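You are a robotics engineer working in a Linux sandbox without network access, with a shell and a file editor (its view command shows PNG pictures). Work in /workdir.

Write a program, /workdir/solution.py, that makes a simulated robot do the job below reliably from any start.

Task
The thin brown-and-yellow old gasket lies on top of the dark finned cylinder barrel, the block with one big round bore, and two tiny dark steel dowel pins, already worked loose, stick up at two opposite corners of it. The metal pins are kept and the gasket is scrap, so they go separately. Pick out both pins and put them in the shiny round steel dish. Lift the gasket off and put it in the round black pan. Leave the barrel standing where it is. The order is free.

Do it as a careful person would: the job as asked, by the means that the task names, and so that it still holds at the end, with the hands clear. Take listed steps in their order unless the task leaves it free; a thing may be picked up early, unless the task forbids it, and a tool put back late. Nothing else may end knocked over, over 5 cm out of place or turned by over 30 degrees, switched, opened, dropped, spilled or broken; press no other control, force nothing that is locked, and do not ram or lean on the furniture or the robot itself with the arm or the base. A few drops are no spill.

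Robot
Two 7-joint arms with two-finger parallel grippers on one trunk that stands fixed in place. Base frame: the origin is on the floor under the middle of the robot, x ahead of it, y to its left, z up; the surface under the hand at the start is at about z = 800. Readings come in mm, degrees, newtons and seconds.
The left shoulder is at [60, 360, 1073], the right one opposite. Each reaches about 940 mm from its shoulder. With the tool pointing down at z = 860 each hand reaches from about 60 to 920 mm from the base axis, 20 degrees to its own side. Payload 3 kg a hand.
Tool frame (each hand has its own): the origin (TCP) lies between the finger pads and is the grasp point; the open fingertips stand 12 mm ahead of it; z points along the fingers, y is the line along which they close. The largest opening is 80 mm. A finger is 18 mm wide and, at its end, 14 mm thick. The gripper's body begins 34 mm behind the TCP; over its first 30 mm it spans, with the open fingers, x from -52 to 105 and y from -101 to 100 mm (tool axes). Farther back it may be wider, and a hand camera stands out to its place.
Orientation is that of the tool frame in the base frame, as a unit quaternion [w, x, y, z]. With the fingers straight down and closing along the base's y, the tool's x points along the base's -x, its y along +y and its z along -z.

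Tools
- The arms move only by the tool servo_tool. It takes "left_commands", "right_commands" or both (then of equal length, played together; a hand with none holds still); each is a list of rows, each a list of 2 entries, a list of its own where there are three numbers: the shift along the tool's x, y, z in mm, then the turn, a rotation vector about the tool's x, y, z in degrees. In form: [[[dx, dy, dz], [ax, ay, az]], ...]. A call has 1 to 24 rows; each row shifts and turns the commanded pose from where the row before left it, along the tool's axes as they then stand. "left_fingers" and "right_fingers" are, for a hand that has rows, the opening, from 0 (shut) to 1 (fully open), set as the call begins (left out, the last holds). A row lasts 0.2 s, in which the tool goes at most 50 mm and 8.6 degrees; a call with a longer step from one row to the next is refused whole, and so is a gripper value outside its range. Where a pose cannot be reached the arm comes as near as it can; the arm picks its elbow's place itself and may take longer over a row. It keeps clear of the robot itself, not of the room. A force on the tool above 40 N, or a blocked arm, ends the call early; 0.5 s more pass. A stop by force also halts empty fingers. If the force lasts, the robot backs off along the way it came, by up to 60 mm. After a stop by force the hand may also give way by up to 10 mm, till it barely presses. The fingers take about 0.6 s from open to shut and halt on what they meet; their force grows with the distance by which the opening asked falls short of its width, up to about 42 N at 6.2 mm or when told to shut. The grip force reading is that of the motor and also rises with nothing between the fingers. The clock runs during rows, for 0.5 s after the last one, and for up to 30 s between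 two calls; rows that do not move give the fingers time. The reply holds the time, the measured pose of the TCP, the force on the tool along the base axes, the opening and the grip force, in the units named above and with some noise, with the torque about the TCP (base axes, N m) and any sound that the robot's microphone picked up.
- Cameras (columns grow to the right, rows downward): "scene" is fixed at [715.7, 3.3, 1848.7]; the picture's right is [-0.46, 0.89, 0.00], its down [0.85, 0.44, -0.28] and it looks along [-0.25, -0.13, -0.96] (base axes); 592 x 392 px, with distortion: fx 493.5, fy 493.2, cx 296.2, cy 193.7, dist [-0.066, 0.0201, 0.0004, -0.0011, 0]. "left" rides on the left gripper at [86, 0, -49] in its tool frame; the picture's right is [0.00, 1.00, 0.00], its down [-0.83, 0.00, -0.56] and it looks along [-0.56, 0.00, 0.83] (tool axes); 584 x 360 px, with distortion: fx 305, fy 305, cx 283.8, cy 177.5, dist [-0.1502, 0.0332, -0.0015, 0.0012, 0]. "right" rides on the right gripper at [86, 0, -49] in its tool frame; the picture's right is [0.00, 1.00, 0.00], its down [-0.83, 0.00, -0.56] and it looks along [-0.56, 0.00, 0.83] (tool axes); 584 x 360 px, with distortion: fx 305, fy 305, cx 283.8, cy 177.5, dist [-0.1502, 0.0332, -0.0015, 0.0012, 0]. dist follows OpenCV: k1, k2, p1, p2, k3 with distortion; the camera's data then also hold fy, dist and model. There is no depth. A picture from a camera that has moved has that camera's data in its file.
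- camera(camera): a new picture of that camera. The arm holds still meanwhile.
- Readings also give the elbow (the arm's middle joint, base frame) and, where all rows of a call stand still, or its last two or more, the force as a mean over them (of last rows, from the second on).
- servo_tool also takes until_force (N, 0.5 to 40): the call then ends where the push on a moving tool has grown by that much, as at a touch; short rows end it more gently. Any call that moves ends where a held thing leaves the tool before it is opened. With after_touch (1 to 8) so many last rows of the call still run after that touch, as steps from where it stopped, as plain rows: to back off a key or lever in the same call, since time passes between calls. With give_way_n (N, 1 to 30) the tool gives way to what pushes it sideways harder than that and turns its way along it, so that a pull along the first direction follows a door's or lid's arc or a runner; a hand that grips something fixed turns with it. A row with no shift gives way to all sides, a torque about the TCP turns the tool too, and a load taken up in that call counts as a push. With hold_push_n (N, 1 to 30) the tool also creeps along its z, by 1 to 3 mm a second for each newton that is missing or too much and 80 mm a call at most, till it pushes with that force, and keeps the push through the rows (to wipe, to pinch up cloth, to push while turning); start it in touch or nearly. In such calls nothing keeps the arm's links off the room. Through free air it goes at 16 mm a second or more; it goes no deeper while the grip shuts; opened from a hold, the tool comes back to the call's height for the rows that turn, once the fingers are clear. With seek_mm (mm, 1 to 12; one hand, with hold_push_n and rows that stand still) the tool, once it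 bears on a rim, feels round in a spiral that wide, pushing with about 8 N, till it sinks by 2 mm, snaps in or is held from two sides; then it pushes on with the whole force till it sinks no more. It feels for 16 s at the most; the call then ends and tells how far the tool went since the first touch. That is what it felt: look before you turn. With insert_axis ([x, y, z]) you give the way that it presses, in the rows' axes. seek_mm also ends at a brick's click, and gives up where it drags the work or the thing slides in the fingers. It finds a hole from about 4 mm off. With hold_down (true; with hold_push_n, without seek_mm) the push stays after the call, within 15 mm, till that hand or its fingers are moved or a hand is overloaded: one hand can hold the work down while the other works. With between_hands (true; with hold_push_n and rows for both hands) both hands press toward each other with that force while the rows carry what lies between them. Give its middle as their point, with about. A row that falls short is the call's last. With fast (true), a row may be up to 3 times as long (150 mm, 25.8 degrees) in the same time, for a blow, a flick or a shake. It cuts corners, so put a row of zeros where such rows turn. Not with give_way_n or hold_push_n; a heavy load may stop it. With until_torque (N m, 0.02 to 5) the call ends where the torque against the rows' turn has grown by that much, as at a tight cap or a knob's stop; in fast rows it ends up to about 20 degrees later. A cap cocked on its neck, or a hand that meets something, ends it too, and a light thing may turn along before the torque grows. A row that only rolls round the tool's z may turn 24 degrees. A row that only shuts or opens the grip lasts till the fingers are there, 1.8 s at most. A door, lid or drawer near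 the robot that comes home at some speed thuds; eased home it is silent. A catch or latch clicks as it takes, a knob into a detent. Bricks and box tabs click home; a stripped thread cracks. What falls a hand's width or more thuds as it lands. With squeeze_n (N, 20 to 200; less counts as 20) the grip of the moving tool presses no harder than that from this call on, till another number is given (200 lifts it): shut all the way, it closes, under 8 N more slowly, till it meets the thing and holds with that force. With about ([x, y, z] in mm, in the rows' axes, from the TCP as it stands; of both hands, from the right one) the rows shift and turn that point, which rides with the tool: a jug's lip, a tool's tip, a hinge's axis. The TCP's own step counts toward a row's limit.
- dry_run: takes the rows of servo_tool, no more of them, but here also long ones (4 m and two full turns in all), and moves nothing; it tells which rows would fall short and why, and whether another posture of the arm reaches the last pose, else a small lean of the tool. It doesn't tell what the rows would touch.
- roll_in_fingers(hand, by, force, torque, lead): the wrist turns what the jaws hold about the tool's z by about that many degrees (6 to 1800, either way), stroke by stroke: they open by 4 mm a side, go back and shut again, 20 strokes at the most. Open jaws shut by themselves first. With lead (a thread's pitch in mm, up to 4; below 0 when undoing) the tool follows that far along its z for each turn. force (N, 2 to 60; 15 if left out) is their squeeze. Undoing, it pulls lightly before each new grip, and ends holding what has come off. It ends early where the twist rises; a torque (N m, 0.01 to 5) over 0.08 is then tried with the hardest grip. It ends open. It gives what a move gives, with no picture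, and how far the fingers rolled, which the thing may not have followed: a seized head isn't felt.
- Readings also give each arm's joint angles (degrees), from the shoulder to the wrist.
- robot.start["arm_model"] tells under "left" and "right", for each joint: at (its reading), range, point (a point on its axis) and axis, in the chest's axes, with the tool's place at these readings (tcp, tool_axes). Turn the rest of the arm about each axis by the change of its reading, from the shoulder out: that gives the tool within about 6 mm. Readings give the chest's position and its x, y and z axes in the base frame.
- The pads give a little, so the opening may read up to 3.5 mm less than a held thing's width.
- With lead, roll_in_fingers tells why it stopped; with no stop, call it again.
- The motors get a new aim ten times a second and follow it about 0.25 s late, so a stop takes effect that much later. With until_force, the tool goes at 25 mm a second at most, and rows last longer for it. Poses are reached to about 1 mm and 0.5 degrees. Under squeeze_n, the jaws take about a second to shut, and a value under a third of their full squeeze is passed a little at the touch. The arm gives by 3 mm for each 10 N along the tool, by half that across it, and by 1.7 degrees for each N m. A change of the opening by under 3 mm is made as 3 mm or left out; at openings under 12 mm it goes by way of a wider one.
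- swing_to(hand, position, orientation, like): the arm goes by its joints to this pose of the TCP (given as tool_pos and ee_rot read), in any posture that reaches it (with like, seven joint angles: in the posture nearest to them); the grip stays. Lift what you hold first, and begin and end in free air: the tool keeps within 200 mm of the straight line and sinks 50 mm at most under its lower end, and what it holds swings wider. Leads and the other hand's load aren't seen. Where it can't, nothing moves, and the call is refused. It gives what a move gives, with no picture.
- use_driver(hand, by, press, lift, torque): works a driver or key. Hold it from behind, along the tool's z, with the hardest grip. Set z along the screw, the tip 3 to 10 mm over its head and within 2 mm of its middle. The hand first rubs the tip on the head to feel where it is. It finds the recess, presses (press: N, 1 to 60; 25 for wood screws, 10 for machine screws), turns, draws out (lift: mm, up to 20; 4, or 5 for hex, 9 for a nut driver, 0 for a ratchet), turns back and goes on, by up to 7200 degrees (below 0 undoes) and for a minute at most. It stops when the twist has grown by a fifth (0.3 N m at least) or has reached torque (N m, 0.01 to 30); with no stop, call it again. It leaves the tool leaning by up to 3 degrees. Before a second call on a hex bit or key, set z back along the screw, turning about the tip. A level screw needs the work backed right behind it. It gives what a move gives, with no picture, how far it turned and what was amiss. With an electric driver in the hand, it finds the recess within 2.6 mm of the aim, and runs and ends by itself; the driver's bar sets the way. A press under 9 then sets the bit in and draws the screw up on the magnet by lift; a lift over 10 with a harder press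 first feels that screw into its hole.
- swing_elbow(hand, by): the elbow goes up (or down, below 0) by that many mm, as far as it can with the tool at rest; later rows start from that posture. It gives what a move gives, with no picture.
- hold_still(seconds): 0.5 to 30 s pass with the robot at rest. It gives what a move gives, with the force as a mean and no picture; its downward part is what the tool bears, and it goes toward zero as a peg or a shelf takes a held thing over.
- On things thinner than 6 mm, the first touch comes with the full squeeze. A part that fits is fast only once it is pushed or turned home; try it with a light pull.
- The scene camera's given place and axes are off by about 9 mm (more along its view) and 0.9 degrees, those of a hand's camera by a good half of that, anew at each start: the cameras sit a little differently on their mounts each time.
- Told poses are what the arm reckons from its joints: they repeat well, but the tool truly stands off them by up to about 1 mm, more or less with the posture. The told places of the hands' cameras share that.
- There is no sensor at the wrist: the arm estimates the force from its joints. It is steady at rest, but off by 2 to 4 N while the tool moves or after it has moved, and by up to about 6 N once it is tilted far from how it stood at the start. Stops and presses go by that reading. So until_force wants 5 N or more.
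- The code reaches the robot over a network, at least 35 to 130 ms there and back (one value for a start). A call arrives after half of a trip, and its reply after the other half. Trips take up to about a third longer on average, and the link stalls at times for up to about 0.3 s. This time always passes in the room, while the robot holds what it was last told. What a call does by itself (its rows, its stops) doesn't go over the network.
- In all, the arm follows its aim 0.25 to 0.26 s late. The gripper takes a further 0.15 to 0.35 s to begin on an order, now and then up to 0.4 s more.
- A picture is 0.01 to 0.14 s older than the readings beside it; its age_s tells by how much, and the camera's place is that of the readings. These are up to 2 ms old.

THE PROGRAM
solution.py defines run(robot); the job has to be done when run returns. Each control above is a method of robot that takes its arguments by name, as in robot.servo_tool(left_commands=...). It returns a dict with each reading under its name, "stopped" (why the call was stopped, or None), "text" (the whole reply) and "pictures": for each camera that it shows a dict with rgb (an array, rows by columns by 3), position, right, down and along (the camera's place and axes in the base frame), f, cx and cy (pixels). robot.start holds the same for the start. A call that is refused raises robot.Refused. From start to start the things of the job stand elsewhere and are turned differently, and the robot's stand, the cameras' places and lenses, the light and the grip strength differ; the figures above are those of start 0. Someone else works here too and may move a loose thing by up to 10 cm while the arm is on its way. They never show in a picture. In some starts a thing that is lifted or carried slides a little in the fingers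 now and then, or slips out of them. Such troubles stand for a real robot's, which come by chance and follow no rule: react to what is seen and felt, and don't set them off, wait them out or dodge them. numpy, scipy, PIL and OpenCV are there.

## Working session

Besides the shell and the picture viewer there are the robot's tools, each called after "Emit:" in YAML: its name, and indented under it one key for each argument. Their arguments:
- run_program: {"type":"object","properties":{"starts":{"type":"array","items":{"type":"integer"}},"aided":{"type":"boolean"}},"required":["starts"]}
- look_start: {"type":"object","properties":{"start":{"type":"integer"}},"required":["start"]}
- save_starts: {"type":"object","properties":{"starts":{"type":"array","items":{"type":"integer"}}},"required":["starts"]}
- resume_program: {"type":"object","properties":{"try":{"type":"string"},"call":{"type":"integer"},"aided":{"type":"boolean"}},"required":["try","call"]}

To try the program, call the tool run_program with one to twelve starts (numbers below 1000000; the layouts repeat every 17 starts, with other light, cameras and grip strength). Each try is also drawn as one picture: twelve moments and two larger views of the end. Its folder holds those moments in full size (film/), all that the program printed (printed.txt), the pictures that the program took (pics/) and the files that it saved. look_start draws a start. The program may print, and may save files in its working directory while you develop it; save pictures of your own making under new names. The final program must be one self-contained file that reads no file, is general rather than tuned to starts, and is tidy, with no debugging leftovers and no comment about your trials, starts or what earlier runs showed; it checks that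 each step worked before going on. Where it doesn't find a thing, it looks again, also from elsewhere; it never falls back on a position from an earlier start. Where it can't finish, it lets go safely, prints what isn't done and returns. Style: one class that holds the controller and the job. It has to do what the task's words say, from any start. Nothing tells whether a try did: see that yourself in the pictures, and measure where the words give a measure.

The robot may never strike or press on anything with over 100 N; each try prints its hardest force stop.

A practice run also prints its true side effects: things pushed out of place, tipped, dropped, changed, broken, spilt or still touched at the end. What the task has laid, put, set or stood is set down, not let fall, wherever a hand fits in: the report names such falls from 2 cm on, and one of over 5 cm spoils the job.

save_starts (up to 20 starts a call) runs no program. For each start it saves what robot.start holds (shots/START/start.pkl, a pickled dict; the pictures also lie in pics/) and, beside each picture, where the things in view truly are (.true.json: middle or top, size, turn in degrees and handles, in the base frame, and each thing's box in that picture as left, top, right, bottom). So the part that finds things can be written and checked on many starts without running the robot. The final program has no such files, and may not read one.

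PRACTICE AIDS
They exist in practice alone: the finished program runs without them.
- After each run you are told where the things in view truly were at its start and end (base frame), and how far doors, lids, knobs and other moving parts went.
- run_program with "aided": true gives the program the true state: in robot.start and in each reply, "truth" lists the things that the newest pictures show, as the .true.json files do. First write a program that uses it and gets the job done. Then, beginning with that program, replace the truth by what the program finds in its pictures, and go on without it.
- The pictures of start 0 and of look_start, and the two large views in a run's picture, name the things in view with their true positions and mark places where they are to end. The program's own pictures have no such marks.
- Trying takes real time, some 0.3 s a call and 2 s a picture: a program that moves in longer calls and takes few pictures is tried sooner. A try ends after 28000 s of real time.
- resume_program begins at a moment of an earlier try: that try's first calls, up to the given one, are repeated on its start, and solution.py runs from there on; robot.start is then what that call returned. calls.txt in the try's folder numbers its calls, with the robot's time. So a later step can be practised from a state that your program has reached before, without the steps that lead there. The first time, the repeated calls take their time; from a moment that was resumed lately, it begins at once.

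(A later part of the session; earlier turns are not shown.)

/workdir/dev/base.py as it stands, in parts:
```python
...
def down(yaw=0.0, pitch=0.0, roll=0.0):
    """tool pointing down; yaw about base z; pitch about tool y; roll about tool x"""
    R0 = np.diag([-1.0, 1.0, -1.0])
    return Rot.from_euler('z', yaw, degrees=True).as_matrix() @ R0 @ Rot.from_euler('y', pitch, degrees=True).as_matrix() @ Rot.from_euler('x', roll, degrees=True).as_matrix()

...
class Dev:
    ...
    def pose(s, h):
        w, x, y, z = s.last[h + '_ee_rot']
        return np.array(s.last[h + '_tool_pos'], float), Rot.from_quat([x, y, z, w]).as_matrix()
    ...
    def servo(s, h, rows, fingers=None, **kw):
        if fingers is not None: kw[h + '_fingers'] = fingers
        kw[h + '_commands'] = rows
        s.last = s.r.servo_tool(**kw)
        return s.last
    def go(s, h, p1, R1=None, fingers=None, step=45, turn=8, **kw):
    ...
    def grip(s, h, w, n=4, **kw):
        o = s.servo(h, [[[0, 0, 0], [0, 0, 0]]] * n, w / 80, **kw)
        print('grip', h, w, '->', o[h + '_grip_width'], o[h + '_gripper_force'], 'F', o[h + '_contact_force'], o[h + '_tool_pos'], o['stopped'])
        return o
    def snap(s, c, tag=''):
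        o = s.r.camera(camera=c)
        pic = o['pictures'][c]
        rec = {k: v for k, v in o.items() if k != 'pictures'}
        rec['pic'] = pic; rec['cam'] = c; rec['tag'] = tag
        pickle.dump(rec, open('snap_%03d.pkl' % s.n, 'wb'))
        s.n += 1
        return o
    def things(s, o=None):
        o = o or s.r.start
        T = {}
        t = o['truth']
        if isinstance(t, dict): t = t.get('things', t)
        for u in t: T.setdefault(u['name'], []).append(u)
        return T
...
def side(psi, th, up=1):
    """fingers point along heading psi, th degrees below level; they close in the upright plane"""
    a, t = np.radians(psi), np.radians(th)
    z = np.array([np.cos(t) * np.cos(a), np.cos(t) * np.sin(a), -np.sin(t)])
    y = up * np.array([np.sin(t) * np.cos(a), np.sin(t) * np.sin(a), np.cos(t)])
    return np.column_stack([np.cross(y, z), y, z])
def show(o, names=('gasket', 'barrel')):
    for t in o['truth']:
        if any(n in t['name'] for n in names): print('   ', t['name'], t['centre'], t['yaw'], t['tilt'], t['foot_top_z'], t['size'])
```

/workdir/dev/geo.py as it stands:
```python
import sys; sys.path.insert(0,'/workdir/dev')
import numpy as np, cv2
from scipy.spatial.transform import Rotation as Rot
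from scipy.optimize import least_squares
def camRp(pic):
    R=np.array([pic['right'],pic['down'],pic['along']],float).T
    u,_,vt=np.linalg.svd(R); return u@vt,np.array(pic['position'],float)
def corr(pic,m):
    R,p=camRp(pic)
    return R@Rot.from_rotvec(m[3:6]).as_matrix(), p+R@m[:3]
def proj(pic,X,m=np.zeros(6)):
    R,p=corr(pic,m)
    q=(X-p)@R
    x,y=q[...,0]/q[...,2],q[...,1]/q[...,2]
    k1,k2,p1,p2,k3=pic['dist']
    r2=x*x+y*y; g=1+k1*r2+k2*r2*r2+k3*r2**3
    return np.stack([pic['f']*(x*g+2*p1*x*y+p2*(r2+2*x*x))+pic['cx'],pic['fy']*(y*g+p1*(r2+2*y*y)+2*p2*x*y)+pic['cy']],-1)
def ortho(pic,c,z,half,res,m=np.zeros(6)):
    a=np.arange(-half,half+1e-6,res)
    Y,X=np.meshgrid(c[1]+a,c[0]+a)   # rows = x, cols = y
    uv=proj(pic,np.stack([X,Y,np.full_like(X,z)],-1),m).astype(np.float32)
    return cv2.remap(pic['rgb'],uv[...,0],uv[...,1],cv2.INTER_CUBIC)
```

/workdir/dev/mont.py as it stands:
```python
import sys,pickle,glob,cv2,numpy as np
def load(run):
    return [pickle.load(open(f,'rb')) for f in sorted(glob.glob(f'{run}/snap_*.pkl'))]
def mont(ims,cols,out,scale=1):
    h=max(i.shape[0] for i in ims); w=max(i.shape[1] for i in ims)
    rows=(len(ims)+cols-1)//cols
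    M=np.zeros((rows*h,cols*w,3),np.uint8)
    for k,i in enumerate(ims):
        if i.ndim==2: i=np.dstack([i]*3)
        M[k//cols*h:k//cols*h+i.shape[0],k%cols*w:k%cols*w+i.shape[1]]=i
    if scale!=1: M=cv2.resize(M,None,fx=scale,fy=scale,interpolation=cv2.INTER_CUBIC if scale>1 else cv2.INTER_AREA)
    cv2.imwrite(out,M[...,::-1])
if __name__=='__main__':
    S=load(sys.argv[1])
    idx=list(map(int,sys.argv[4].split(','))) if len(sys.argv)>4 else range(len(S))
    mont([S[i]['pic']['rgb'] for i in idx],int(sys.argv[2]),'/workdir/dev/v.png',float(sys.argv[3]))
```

View /workdir/dev/v.png

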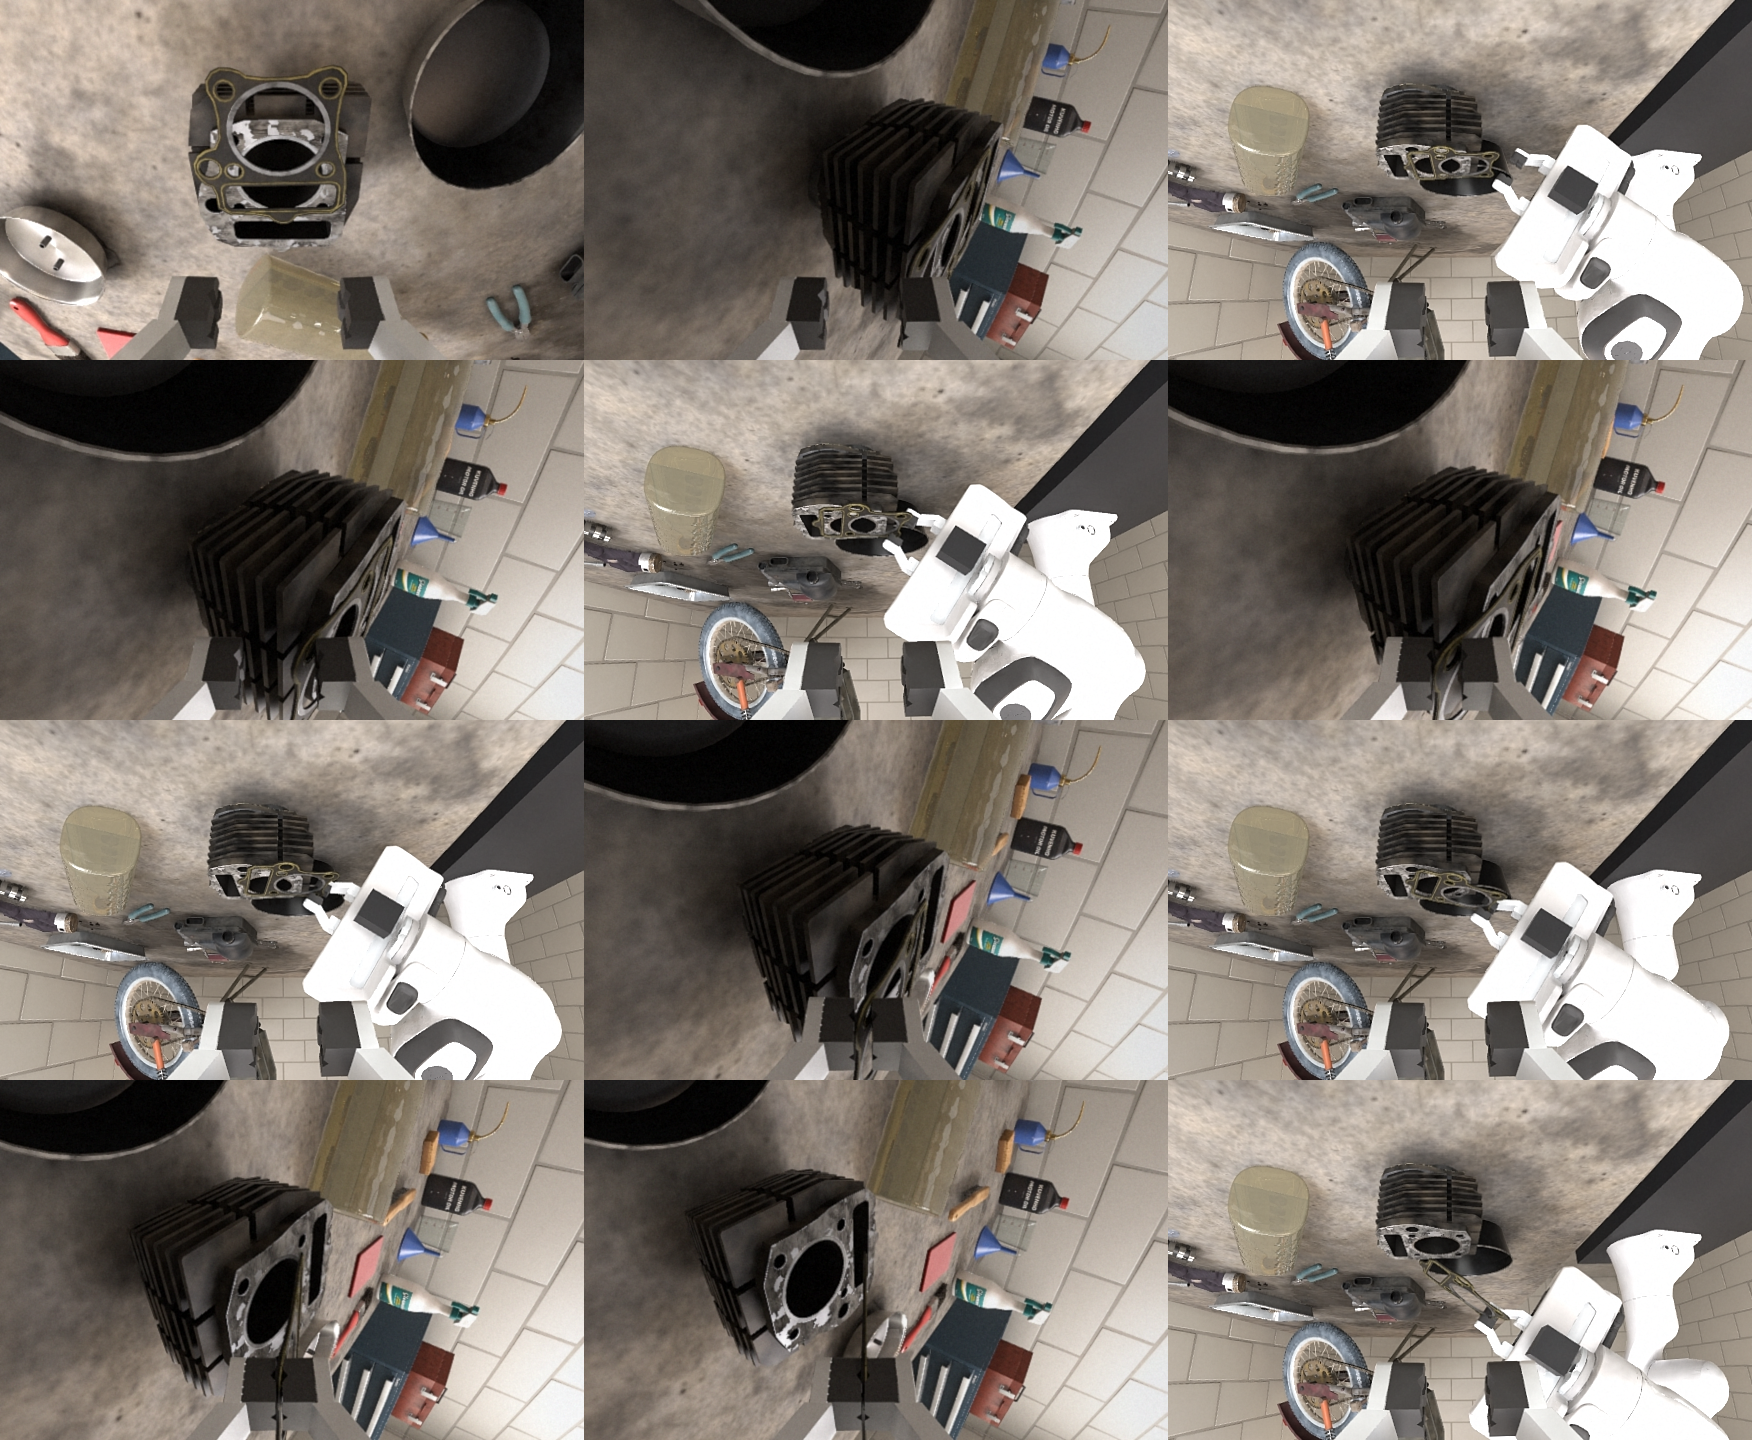

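```bash
cd /workdir/dev; cat > t3.py <<'E'
from geo import *
from mont import *
m=np.load('m0.npy')[:6]
S=load('/workdir/runs/002_start0'); S3=load('/workdir/runs/003_start0')
def circ(pic,c,lst,sc=3):
    im=cv2.resize(np.clip((pic['rgb']/255.)**.6*255,0,255).astype(np.uint8),None,fx=sc,fy=sc,interpolation=cv2.INTER_CUBIC)
    for r,z,col in lst:
        a=np.radians(np.arange(0,360,6))
        for u in proj(pic,np.c_[c[0]+r*np.cos(a),c[1]+r*np.sin(a),0*a+z],m):
            cv2.circle(im,tuple(((u+.5)*sc).astype(int)),1,col,-1)
    return im
pan=[(74,853,(255,0,0)),(60,807,(0,255,0)),(60,800,(0,255,255))]
dish=[(74,842,(255,0,0)),(60,814,(0,255,0)),(60,800,(0,0,255))]
mont([circ(S[1]['pic'],(493,160),pan)[:700,1000:],circ(S[0]['pic'],(493,160),pan)[:700,1000:],circ(S3[8]['pic'],(684,-271),dish)[:850,340:1250],circ(S3[17]['pic'],(684,-271),dish)[:850,500:1400]],2,'v.png')
E
python3 t3.py
```

```text
(no output)
```

View /workdir/dev/v.png

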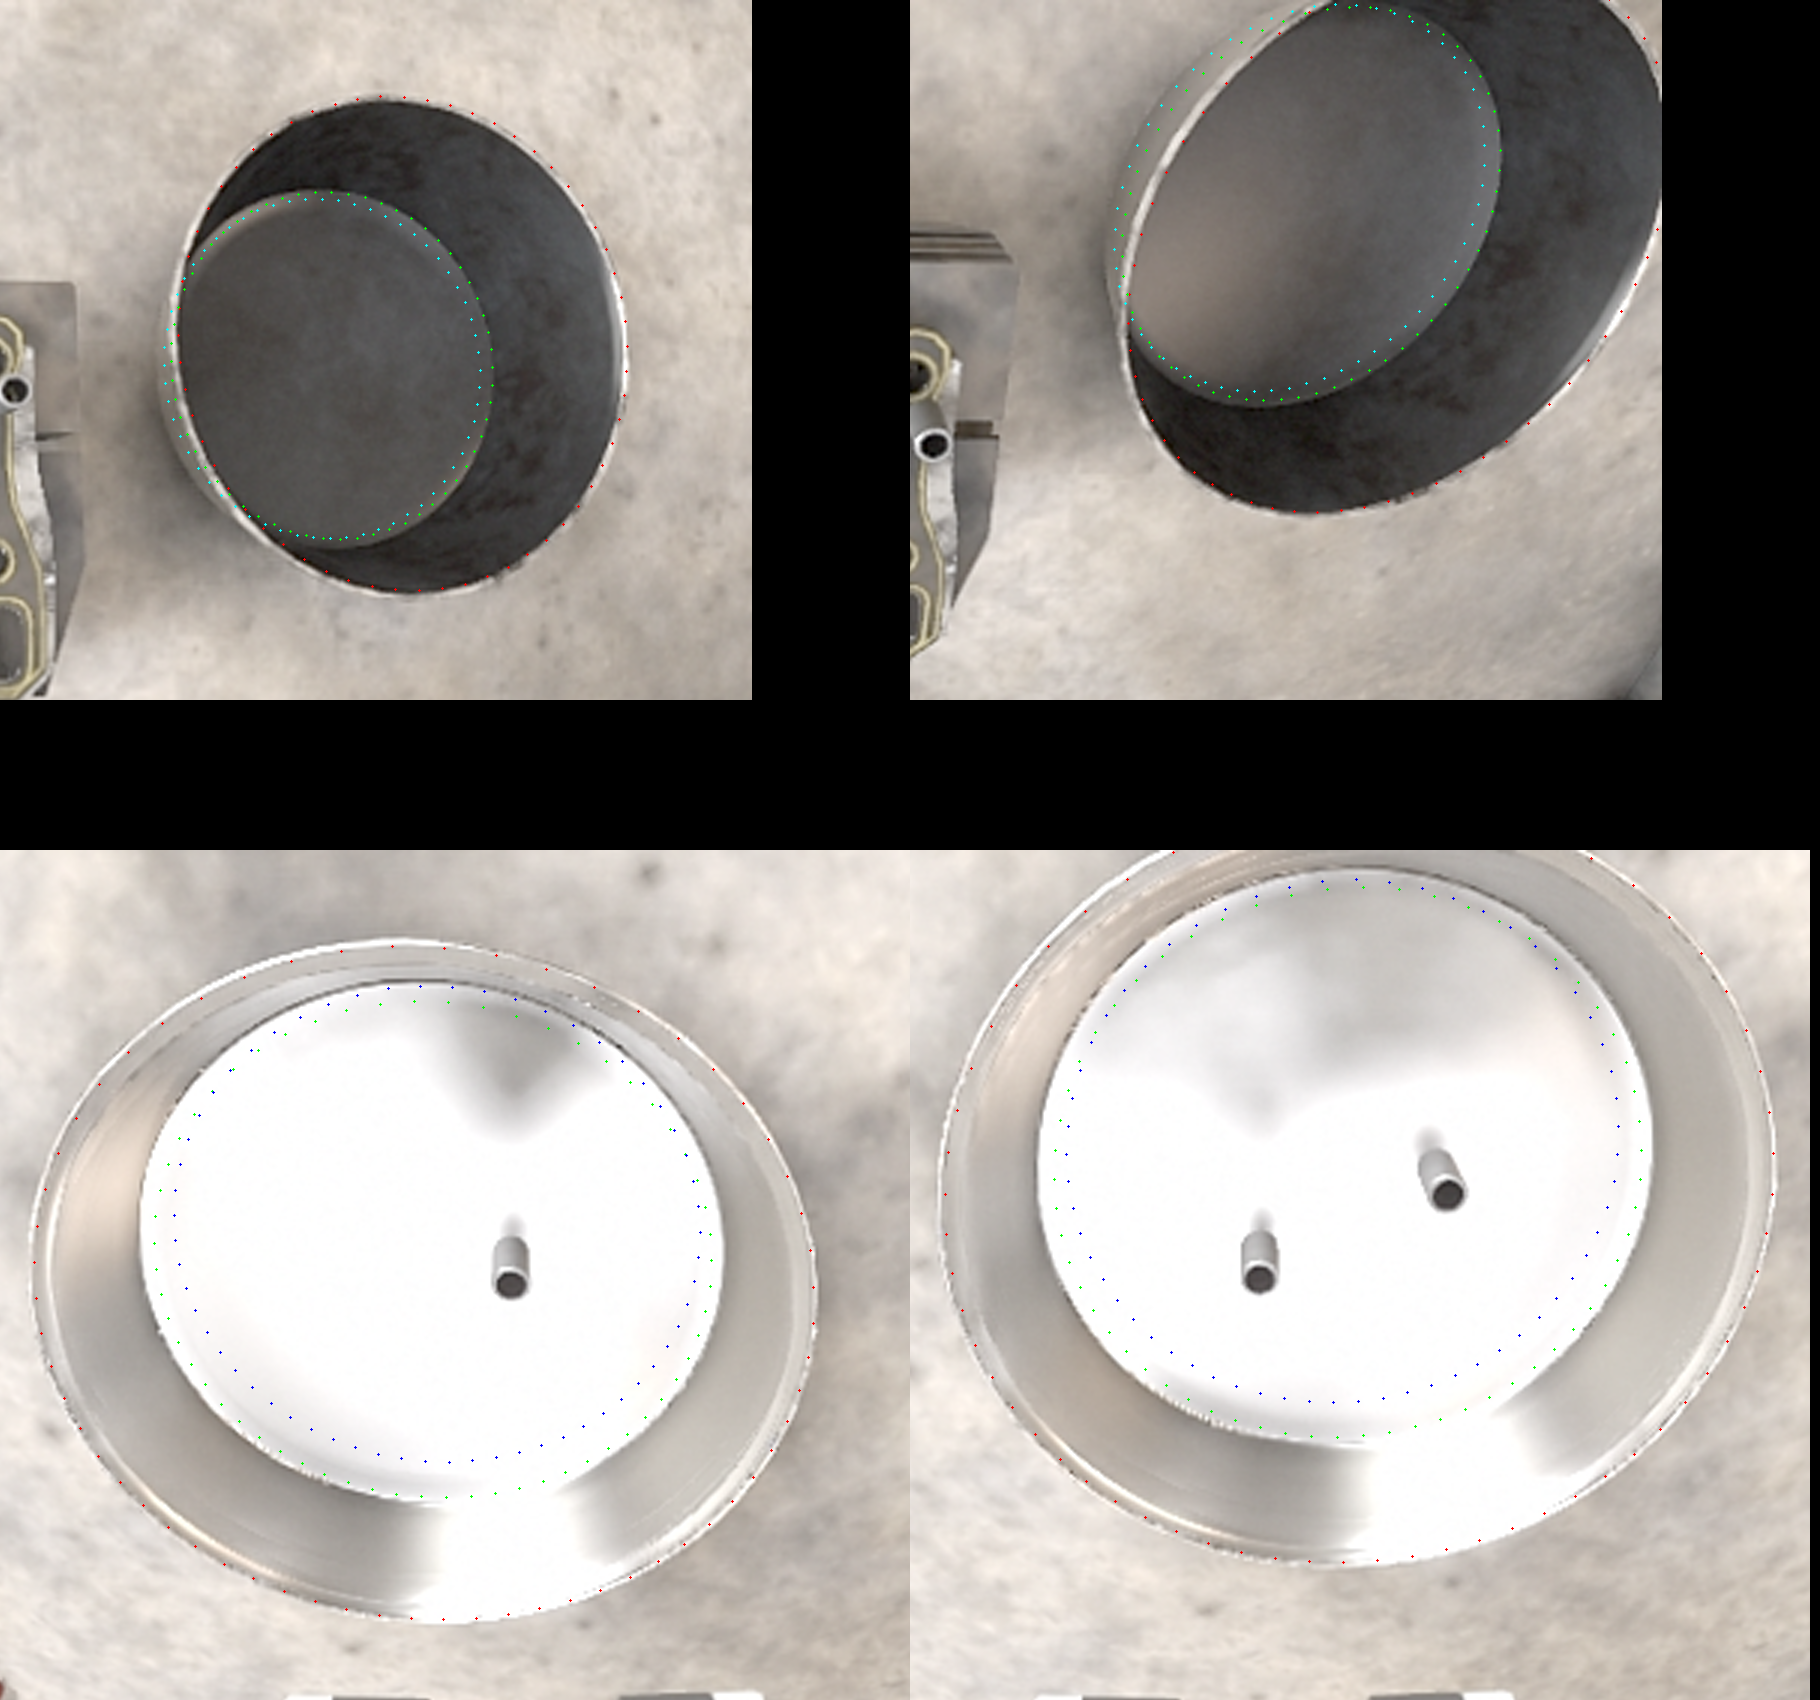

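```bash
cd /workdir; cat > dev/e5.py <<'E'
def run(robot):
    d = Dev(robot)
    T = d.things()
    def upd(o):
        for k, v in d.things(o).items(): T[k] = v
        return o
    def C(n): return np.array(T[n][0]['centre'])
    def rep(tag):
        o = upd(robot.camera(camera='scene'))
        print(tag); show(o, ('gasket', 'barrel', 'pin', 'dish', 'pan'))
    rep('start')
    h = 'right'
    d.go('left', [480, 380, 1100], down(-30))
    for k in range(2):
        g = C('old head gasket')
        pin = g + [(0, -24, 7), (-30, 36, 7)][k]
        R = down(40)
        d.go(h, [pin[0], pin[1], 990], R, fingers=26/80)
        o = upd(robot.camera(camera=h)); show(o, ('gasket', 'barrel', 'pin'))
        pin = min([np.array(t['centre']) for t in T['dowel pin']], key=lambda p: np.linalg.norm(p - pin))
        d.go(h, [pin[0], pin[1], 914], R)
        d.go(h, [pin[0], pin[1], 904], R, step=5)
        d.grip(h, 0, 4, squeeze_n=20)
        d.go(h, [pin[0], pin[1], 925], R, step=5)
        dish = C('steel parts dish')
        R = down(10)
        d.go(h, [dish[0], dish[1], 930], R, step=25)
        o = upd(robot.camera(camera=h)); show(o, ('dish', 'pin'))
        dish = C('steel parts dish')
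        d.go(h, [dish[0] + 20*(2*k-1), dish[1], 925], R, step=25)
        d.go(h, [dish[0] + 20*(2*k-1), dish[1], 835], R, step=25)
        o = d.go(h, [dish[0] + 20*(2*k-1), dish[1], 820], R, step=2, until_force=5)
        d.grip(h, 20, 3)
        d.go(h, [dish[0] + 20*(2*k-1), dish[1], 960], R, step=25)
    d.go(h, [500, -380, 1100], down(30))
    rep('pins done')
    h = 'left'
    R = down(0)
    b = C('cylinder barrel') + [-10, 2, 45]
    g = C('old head gasket')
    for k in range(4):
        need = g[0] - 15 - (b[0] - 30)
        if need < 2: break
        c = g + [-15 + 22, 6, 0]
        d.go(h, c + [0, 0, 80], R, fingers=40/80)
        d.go(h, c + [0, 0, 18], R)
        o = d.go(h, c + [0, 0, 8], R, step=1.5, until_force=5)
        n = int(np.ceil(need / 3))
        o = d.servo(h, [[[0,0,0],[0,0,0]]]*4+[[[need / n,0,0],[0,0,0]]]*n, hold_push_n=7)
        print('drag', need, o['left_tool_pos'], o['left_contact_force'], o['stopped'])
        p, _ = d.pose(h)
        d.go(h, p + [0,0,70], R, step=15)
        o = upd(robot.camera(camera=h)); show(o)
        g = C('old head gasket')
    edge = g + [-50, 31, -0.5]
    th = 50
    d.go(h, edge + [-40, 20, 100], down(-90))
    R = side(0, th)
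    t = np.radians(th); dep = 15
    w0 = dep * np.sin(t) + 1
    tip = edge + [dep, 0, 0.5 + 2.0]
    tcp = tip - 12.5 * R[:, 2] - w0 / 2 * R[:, 1]
    d.go(h, tcp + [-30, 0, 50], R, fingers=34/80)
    d.go(h, tcp + [-25, 0, 0], R, step=15)
    d.go(h, tcp, R, step=4, until_force=6)
    show(d.snap(h))
    d.grip(h, 0, 6, squeeze_n=20)
    show(d.snap(h))
    d.go(h, tcp + [0, 0, 100], R, step=5)
    show(upd(d.snap(h)))
    rep('lifted')
    pan = C('drain pan')
    phi = 54
    R = side(0, phi)
    far = np.array([pan[0] + 48, pan[1], 807.])
    tcp = far - 98 * R[:, 2] + 26 * R[:, 0]
    d.go(h, [tcp[0], tcp[1], 1000], R, step=20)
    o = upd(d.snap(h)); show(o, ('gasket', 'pan'))
    pan = C('drain pan')
    far = np.array([pan[0] + 48, pan[1], 807.])
    tcp = far - 98 * R[:, 2] + 26 * R[:, 0]
    d.go(h, [tcp[0], tcp[1], 1000], R, step=20)
    d.go(h, tcp + [0, 0, 15], R, step=20)
    d.go(h, tcp + [0, 0, 1], R, step=2, until_force=5)
    show(d.snap(h), ('gasket', 'pan'))
    for w in (20, 40, 60, 80):
        d.grip(h, w, 2)
        show(d.snap(h), ('gasket', 'pan'))
    d.go(h, tcp - 15 * R[:, 2], R, step=3)
    show(d.snap(h), ('gasket', 'pan'))
    d.go(h, tcp - 15 * R[:, 2] + [0, 0, 100], R, step=15)
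    d.go(h, [pan[0], pan[1], 1020], down(-60))
    show(d.snap(h), ('gasket', 'pan'))
E
cat dev/base.py dev/e5.py > solution.py
```

```text
(no output)
```

Emit:
run_program:
  starts: [0,3,4]
  aided: true

```text
start 0: the program ran to its end; ended at 103 s after 77 calls; force stops 0; side effects: gasket was dragged, not carried; picture: runs/006_start0/film.png
truly, at the start (base frame, mm): dowel pin middle [545.0, -30.0, 896.0], turned -90.0 degrees; steel parts dish middle [684.0, -271.0, 821.0], turned -70.0 degrees; dowel pin middle [515.0, 30.0, 896.0], turned -90.0 degrees; old head gasket middle [545.0, -6.0, 889.0], turned -90.0 degrees; drain pan middle [493.0, 160.0, 826.0], turned 96.0 degrees; cylinder barrel middle [540.0, -2.0, 844.0], turned -90.0 degrees; petrol bottle middle [782.0, 79.0, 843.0], turned 149.0 degrees
truly, at the end (base frame, mm): dowel pin middle [664.0, -271.0, 821.0], turned -121.0 degrees; steel parts dish middle [684.0, -271.0, 821.0], turned -70.0 degrees; dowel pin middle [704.0, -271.0, 821.0], turned -141.0 degrees; old head gasket middle [507.0, -22.0, 889.0], turned -113.0 degrees; drain pan middle [493.0, 160.0, 826.0], turned 96.0 degrees; cylinder barrel middle [540.0, -2.0, 844.0], turned -90.0 degrees; petrol bottle middle [782.0, 79.0, 843.0], turned 149.0 degrees; bottle cap middle [847.0, 188.0, 843.0], turned 149.0 degrees; air filter box middle [684.0, 488.0, 843.0], turned -90.0 degrees
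2.0, 1.0]
    drain pan [493.0, 160.0, 826.0] 96.0 0 [800.0, 853.0] [152.0, 148.0, 53.0]
    cylinder barrel [540.0, -2.0, 844.0] -90.0 0 [800.0, 888.0] [108.0, 111.0, 88.0]
go left [ 483.4  186.  1000. ] err [-0.5  0.3  0.9] rot 0.25 F [2.1, -0.1, -0.9] w 0.0 23.9 None t 86.3 []
    old head gasket [507.0, -22.0, 889.0] -113.0 0 [888.0, 889.0] [92.0, 102.0, 1.0]
    drain pan [493.0, 160.0, 826.0] 96.0 0 [800.0, 853.0] [152.0, 148.0, 53.0]
go left [ 483.4  186.  1000. ] err [-0.3 -0.7 -0.2] rot 0.34 F [2.3, -0.3, -1.1] w 0.0 24.3 None t 87.2 []
go left [483.4 186.  901.3] err [-1.1 -0.2  0.2] rot 0.26 F [2.7, -1.0, 0.7] w 0.0 24.0 None t 88.8 []
go left [483.4 186.  887.3] err [ 0.1 -0.2  0.5] rot 0.38 F [1.8, -0.2, 0.9] w 0.0 24.7 None t 91.0 []
    old head gasket [507.0, -22.0, 889.0] -113.0 0 [888.0, 889.0] [92.0, 102.0, 1.0]
    drain pan [493.0, 160.0, 826.0] 96.0 0 [800.0, 853.0] [152.0, 148.0, 53.0]
grip left 20 -> 19.8 0.1 F [1.9, -0.1, 1.0] [483.5, 185.9, 887.8] None
    old head gasket [507.0, -22.0, 889.0] -113.0 0 [888.0, 889.0] [92.0, 102.0, 1.0]
    drain pan [493.0, 160.0, 826.0] 96.0 0 [800.0, 853.0] [152.0, 148.0, 53.0]
grip left 40 -> 40.0 0.1 F [2.0, -0.1, 0.8] [483.5, 185.9, 887.8] None
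    old head gasket [507.0, -22.0, 889.0] -113.0 0 [888.0, 889.0] [92.0, 102.0, 1.0]
    drain pan [493.0, 160.0, 826.0] 96.0 0 [800.0, 853.0] [152.0, 148.0, 53.0]
grip left 60 -> 60.2 0.1 F [1.9, -0.1, 0.9] [483.5, 185.9, 887.7] None
    old head gasket [507.0, -22.0, 889.0] -113.0 0 [888.0, 889.0] [92.0, 102.0, 1.0]
    drain pan [493.0, 160.0, 826.0] 96.0 0 [800.0, 853.0] [152.0, 148.0, 53.0]
grip left 80 -> 80.0 0.1 F [1.9, -0.1, 0.8] [483.5, 185.9, 887.8] None
    old head gasket [507.0, -22.0, 889.0] -113.0 0 [888.0, 889.0] [92.0, 102.0, 1.0]
    drain pan [493.0, 160.0, 826.0] 96.0 0 [800.0, 853.0] [152.0, 148.0, 53.0]
go left [474.6 186.  898.4] err [ 0.  -0.2 -0.3] rot 0.52 F [2.0, -0.5, -1.3] w 80.0 0.1 None t 98.7 []
    old head gasket [507.0, -22.0, 889.0] -113.0 0 [888.0, 889.0] [92.0, 102.0, 1.0]
    drain pan [493.0, 160.0, 826.0] 96.0 0 [800.0, 853.0] [152.0, 148.0, 53.0]
go left [474.6 186.  998.4] err [ 0.4 -0.1 -0.1] rot 0.44 F [2.5, 0.1, 0.1] w 80.0 0.1 None t 100.8 []
go left [ 493.  160. 1020.] err [-0.3 -0.4  0.5] rot 0.27 F [1.7, 0.4, 0.2] w 80.0 0.0 None t 102.7 []
    old head gasket [507.0, -22.0, 889.0] -113.0 0 [888.0, 889.0] [92.0, 102.0, 1.0]
    drain pan [493.0, 160.0, 826.0] 96.0 0 [800.0, 853.0] [152.0, 148.0, 53.0]

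start 3: the program ran to its end; ended at 109 s after 83 calls; force stops 0; side effects: none; picture: runs/006_start3/film.png
truly, at the start (base frame, mm): dowel pin middle [695.0, -80.0, 896.0], turned -90.0 degrees; steel parts dish middle [517.0, -349.0, 821.0], turned -68.0 degrees; dowel pin middle [665.0, -20.0, 896.0], turned -90.0 degrees; old head gasket middle [695.0, -56.0, 889.0], turned -90.0 degrees; drain pan middle [595.0, 124.0, 826.0], turned -10.0 degrees; cylinder barrel middle [690.0, -52.0, 844.0], turned -90.0 degrees; air filter box middle [834.0, 438.0, 843.0], turned -90.0 degrees
truly, at the end (base frame, mm): dowel pin middle [497.0, -350.0, 821.0], turned -121.0 degrees; steel parts dish middle [517.0, -349.0, 821.0], turned -68.0 degrees; dowel pin middle [538.0, -349.0, 821.0], turned -121.0 degrees; old head gasket middle [663.0, -70.0, 889.0], turned -109.0 degrees; drain pan middle [595.0, 124.0, 826.0], turned -10.0 degrees; cylinder barrel middle [690.0, -52.0, 844.0], turned -90.0 degrees; petrol bottle middle [932.0, 29.0, 843.0], turned 149.0 degrees; air filter box middle [834.0, 438.0, 843.0], turned -90.0 degrees; bottle cap middle [997.0, 138.0, 843.0], turned 149.0 degrees
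drain pan [595.0, 124.0, 826.0] -10.0 0 [800.0, 853.0] [152.0, 148.0, 53.0]
    cylinder barrel [690.0, -52.0, 844.0] -90.0 0 [800.0, 888.0] [108.0, 111.0, 88.0]
go left [ 585.4  150.  1000. ] err [ 1.1 -0.5 -1.3] rot 0.50 F [1.2, -0.5, -0.1] w 0.0 25.3 None t 93.8 []
    old head gasket [663.0, -70.0, 889.0] -109.0 0 [888.0, 889.0] [92.0, 102.0, 1.0]
    drain pan [595.0, 124.0, 826.0] -10.0 0 [800.0, 853.0] [152.0, 148.0, 53.0]
go left [ 585.4  150.  1000. ] err [-0.5 -0.6  0.2] rot 0.34 F [1.1, 0.8, -0.7] w 0.0 25.2 None t 94.6 []
go left [585.4 150.  901.3] err [0.3 0.6 0.4] rot 0.11 F [-0.7, -0.1, 1.4] w 0.0 25.2 None t 96.1 []
go left [585.4 150.  887.3] err [-0.9 -0.8 -0.6] rot 0.34 F [-0.7, 1.2, 0.4] w 0.0 25.0 None t 98.3 []
    old head gasket [663.0, -70.0, 889.0] -109.0 0 [888.0, 889.0] [92.0, 102.0, 1.0]
    drain pan [595.0, 124.0, 826.0] -10.0 0 [800.0, 853.0] [152.0, 148.0, 53.0]
grip left 20 -> 20.0 0.0 F [-0.6, 1.9, 0.0] [584.8, 149.5, 887.1] None
    old head gasket [663.0, -70.0, 889.0] -109.0 0 [888.0, 889.0] [92.0, 102.0, 1.0]
    drain pan [595.0, 124.0, 826.0] -10.0 0 [800.0, 853.0] [152.0, 148.0, 53.0]
grip left 40 -> 40.0 0.1 F [-0.5, 1.6, 0.0] [584.8, 149.5, 887.1] None
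    old head gasket [663.0, -70.0, 889.0] -109.0 0 [888.0, 889.0] [92.0, 102.0, 1.0]
    drain pan [595.0, 124.0, 826.0] -10.0 0 [800.0, 853.0] [152.0, 148.0, 53.0]
grip left 60 -> 60.0 0.1 F [-0.5, 1.8, -0.3] [584.8, 149.5, 887.1] None
    old head gasket [663.0, -70.0, 889.0] -109.0 0 [888.0, 889.0] [92.0, 102.0, 1.0]
    drain pan [595.0, 124.0, 826.0] -10.0 0 [800.0, 853.0] [152.0, 148.0, 53.0]
grip left 80 -> 80.0 0.0 F [-0.5, 1.7, -0.2] [584.8, 149.5, 887.1] None
    old head gasket [663.0, -70.0, 889.0] -109.0 0 [888.0, 889.0] [92.0, 102.0, 1.0]
    drain pan [595.0, 124.0, 826.0] -10.0 0 [800.0, 853.0] [152.0, 148.0, 53.0]
go left [576.6 150.  898.4] err [ 0.2 -0.2  0.3] rot 0.41 F [-0.6, 0.1, -2.7] w 80.0 0.0 None t 105.1 []
    old head gasket [663.0, -70.0, 889.0] -109.0 0 [888.0, 889.0] [92.0, 102.0, 1.0]
    drain pan [595.0, 124.0, 826.0] -10.0 0 [800.0, 853.0] [152.0, 148.0, 53.0]
go left [576.6 150.  998.4] err [-0.9 -0.4 -0.4] rot 0.25 F [-1.1, 0.1, -2.7] w 80.0 0.0 None t 107.1 []
go left [ 595.  124. 1020.] err [-0.3  0.3  0. ] rot 0.28 F [-1.1, 2.2, -1.3] w 80.0 0.1 None t 108.8 []
    old head gasket [663.0, -70.0, 889.0] -109.0 0 [888.0, 889.0] [92.0, 102.0, 1.0]
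    drain pan [595.0, 124.0, 826.0] -10.0 0 [800.0, 853.0] [152.0, 148.0, 53.0]

start 4: the program ran to its end; ended at 111 s after 83 calls; force stops 0; side effects: gasket was dragged, not carried; picture: runs/006_start4/film.png
truly, at the start (base frame, mm): dowel pin middle [495.0, 20.0, 896.0], turned -90.0 degrees; steel parts dish middle [602.0, -268.0, 821.0], turned 116.0 degrees; dowel pin middle [465.0, 80.0, 896.0], turned -90.0 degrees; old head gasket middle [495.0, 44.0, 889.0], turned -90.0 degrees; drain pan middle [444.0, 283.0, 826.0], turned 61.0 degrees; cylinder barrel middle [490.0, 48.0, 844.0], turned -90.0 degrees; petrol bottle middle [732.0, 129.0, 843.0], turned 149.0 degrees; bottle cap middle [797.0, 238.0, 843.0], turned 149.0 degrees; air filter box middle [634.0, 538.0, 843.0], turned -90.0 degrees; pliers middle [820.0, 420.0, 808.0], turned 38.0 degrees
truly, at the end (base frame, mm): dowel pin middle [581.0, -268.0, 821.0], turned -125.0 degrees; steel parts dish middle [602.0, -268.0, 821.0], turned 116.0 degrees; dowel pin middle [623.0, -268.0, 821.0], turned -125.0 degrees; old head gasket middle [461.0, 39.0, 889.0], turned -97.0 degrees; drain pan middle [444.0, 283.0, 826.0], turned 61.0 degrees; cylinder barrel middle [490.0, 48.0, 844.0], turned -90.0 degrees; air filter box middle [634.0, 538.0, 843.0], turned -90.0 degrees; petrol bottle middle [732.0, 129.0, 843.0], turned 149.0 degrees; bottle cap middle [797.0, 238.0, 843.0], turned 149.0 degrees; pliers middle [820.0, 420.0, 808.0], turned 38.0 degrees
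1000. ] err [0.1 0.7 0.4] rot 0.44 F [1.6, 1.8, 0.4] w 0.0 12.0 None t 95.3 []
go left [434.4 309.  901.3] err [-0.8 -0.3 -0.4] rot 0.11 F [2.5, 0.4, 1.4] w 0.0 11.8 None t 97.7 []
go left [434.4 309.  887.3] err [ 0.2 -0.3  0.8] rot 0.30 F [4.7, 1.8, 1.6] w 0.0 11.9 None t 99.7 []
    old head gasket [461.0, 39.0, 889.0] -97.0 0 [888.0, 889.0] [92.0, 102.0, 1.0]
    drain pan [444.0, 283.0, 826.0] 61.0 0 [800.0, 853.0] [152.0, 148.0, 53.0]
    large spanner [550.0, 725.0, 804.0] 144.0 0 [800.0, 808.0] [134.0, 35.0, 8.0]
grip left 20 -> 20.0 0.0 F [4.8, 1.9, 1.6] [434.5, 308.7, 888.1] None
    old head gasket [461.0, 39.0, 889.0] -97.0 0 [888.0, 889.0] [92.0, 102.0, 1.0]
    drain pan [444.0, 283.0, 826.0] 61.0 0 [800.0, 853.0] [152.0, 148.0, 53.0]
    large spanner [550.0, 725.0, 804.0] 144.0 0 [800.0, 808.0] [134.0, 35.0, 8.0]
grip left 40 -> 40.0 0.0 F [4.8, 1.8, 1.5] [434.5, 308.7, 888.1] None
    old head gasket [461.0, 39.0, 889.0] -97.0 0 [888.0, 889.0] [92.0, 102.0, 1.0]
    drain pan [444.0, 283.0, 826.0] 61.0 0 [800.0, 853.0] [152.0, 148.0, 53.0]
    large spanner [550.0, 725.0, 804.0] 144.0 0 [800.0, 808.0] [134.0, 35.0, 8.0]
grip left 60 -> 60.0 0.0 F [4.8, 1.6, 1.5] [434.5, 308.7, 888.0] None
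    old head gasket [461.0, 39.0, 889.0] -97.0 0 [888.0, 889.0] [92.0, 102.0, 1.0]
    drain pan [444.0, 283.0, 826.0] 61.0 0 [800.0, 853.0] [152.0, 148.0, 53.0]
    large spanner [550.0, 725.0, 804.0] 144.0 0 [800.0, 808.0] [134.0, 35.0, 8.0]
grip left 80 -> 80.0 0.0 F [4.7, 1.7, 1.4] [434.5, 308.7, 888.0] None
    old head gasket [461.0, 39.0, 889.0] -97.0 0 [888.0, 889.0] [92.0, 102.0, 1.0]
    drain pan [444.0, 283.0, 826.0] 61.0 0 [800.0, 853.0] [152.0, 148.0, 53.0]
    large spanner [550.0, 725.0, 804.0] 144.0 0 [800.0, 808.0] [134.0, 35.0, 8.0]
go left [425.6 309.  898.4] err [ 0.2  0.3 -0.7] rot 0.30 F [5.4, 1.6, 0.1] w 80.0 0.1 None t 107.4 []
    old head gasket [461.0, 39.0, 889.0] -97.0 0 [888.0, 889.0] [92.0, 102.0, 1.0]
    drain pan [444.0, 283.0, 826.0] 61.0 0 [800.0, 853.0] [152.0, 148.0, 53.0]
    large spanner [550.0, 725.0, 804.0] 144.0 0 [800.0, 808.0] [134.0, 35.0, 8.0]
go left [425.6 309.  998.4] err [-0.8 -0.7 -0.1] rot 0.41 F [2.6, 1.0, 0.9] w 80.0 0.1 None t 109.5 []
go left [ 444.  283. 1020.] err [-0.1  0.   0. ] rot 0.15 F [1.9, -0.4, -1.4] w 80.0 0.1 None t 111.3 []
    old head gasket [461.0, 39.0, 889.0] -97.0 0 [888.0, 889.0] [92.0, 102.0, 1.0]
    drain pan [444.0, 283.0, 826.0] 61.0 0 [800.0, 853.0] [152.0, 148.0, 53.0]
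```

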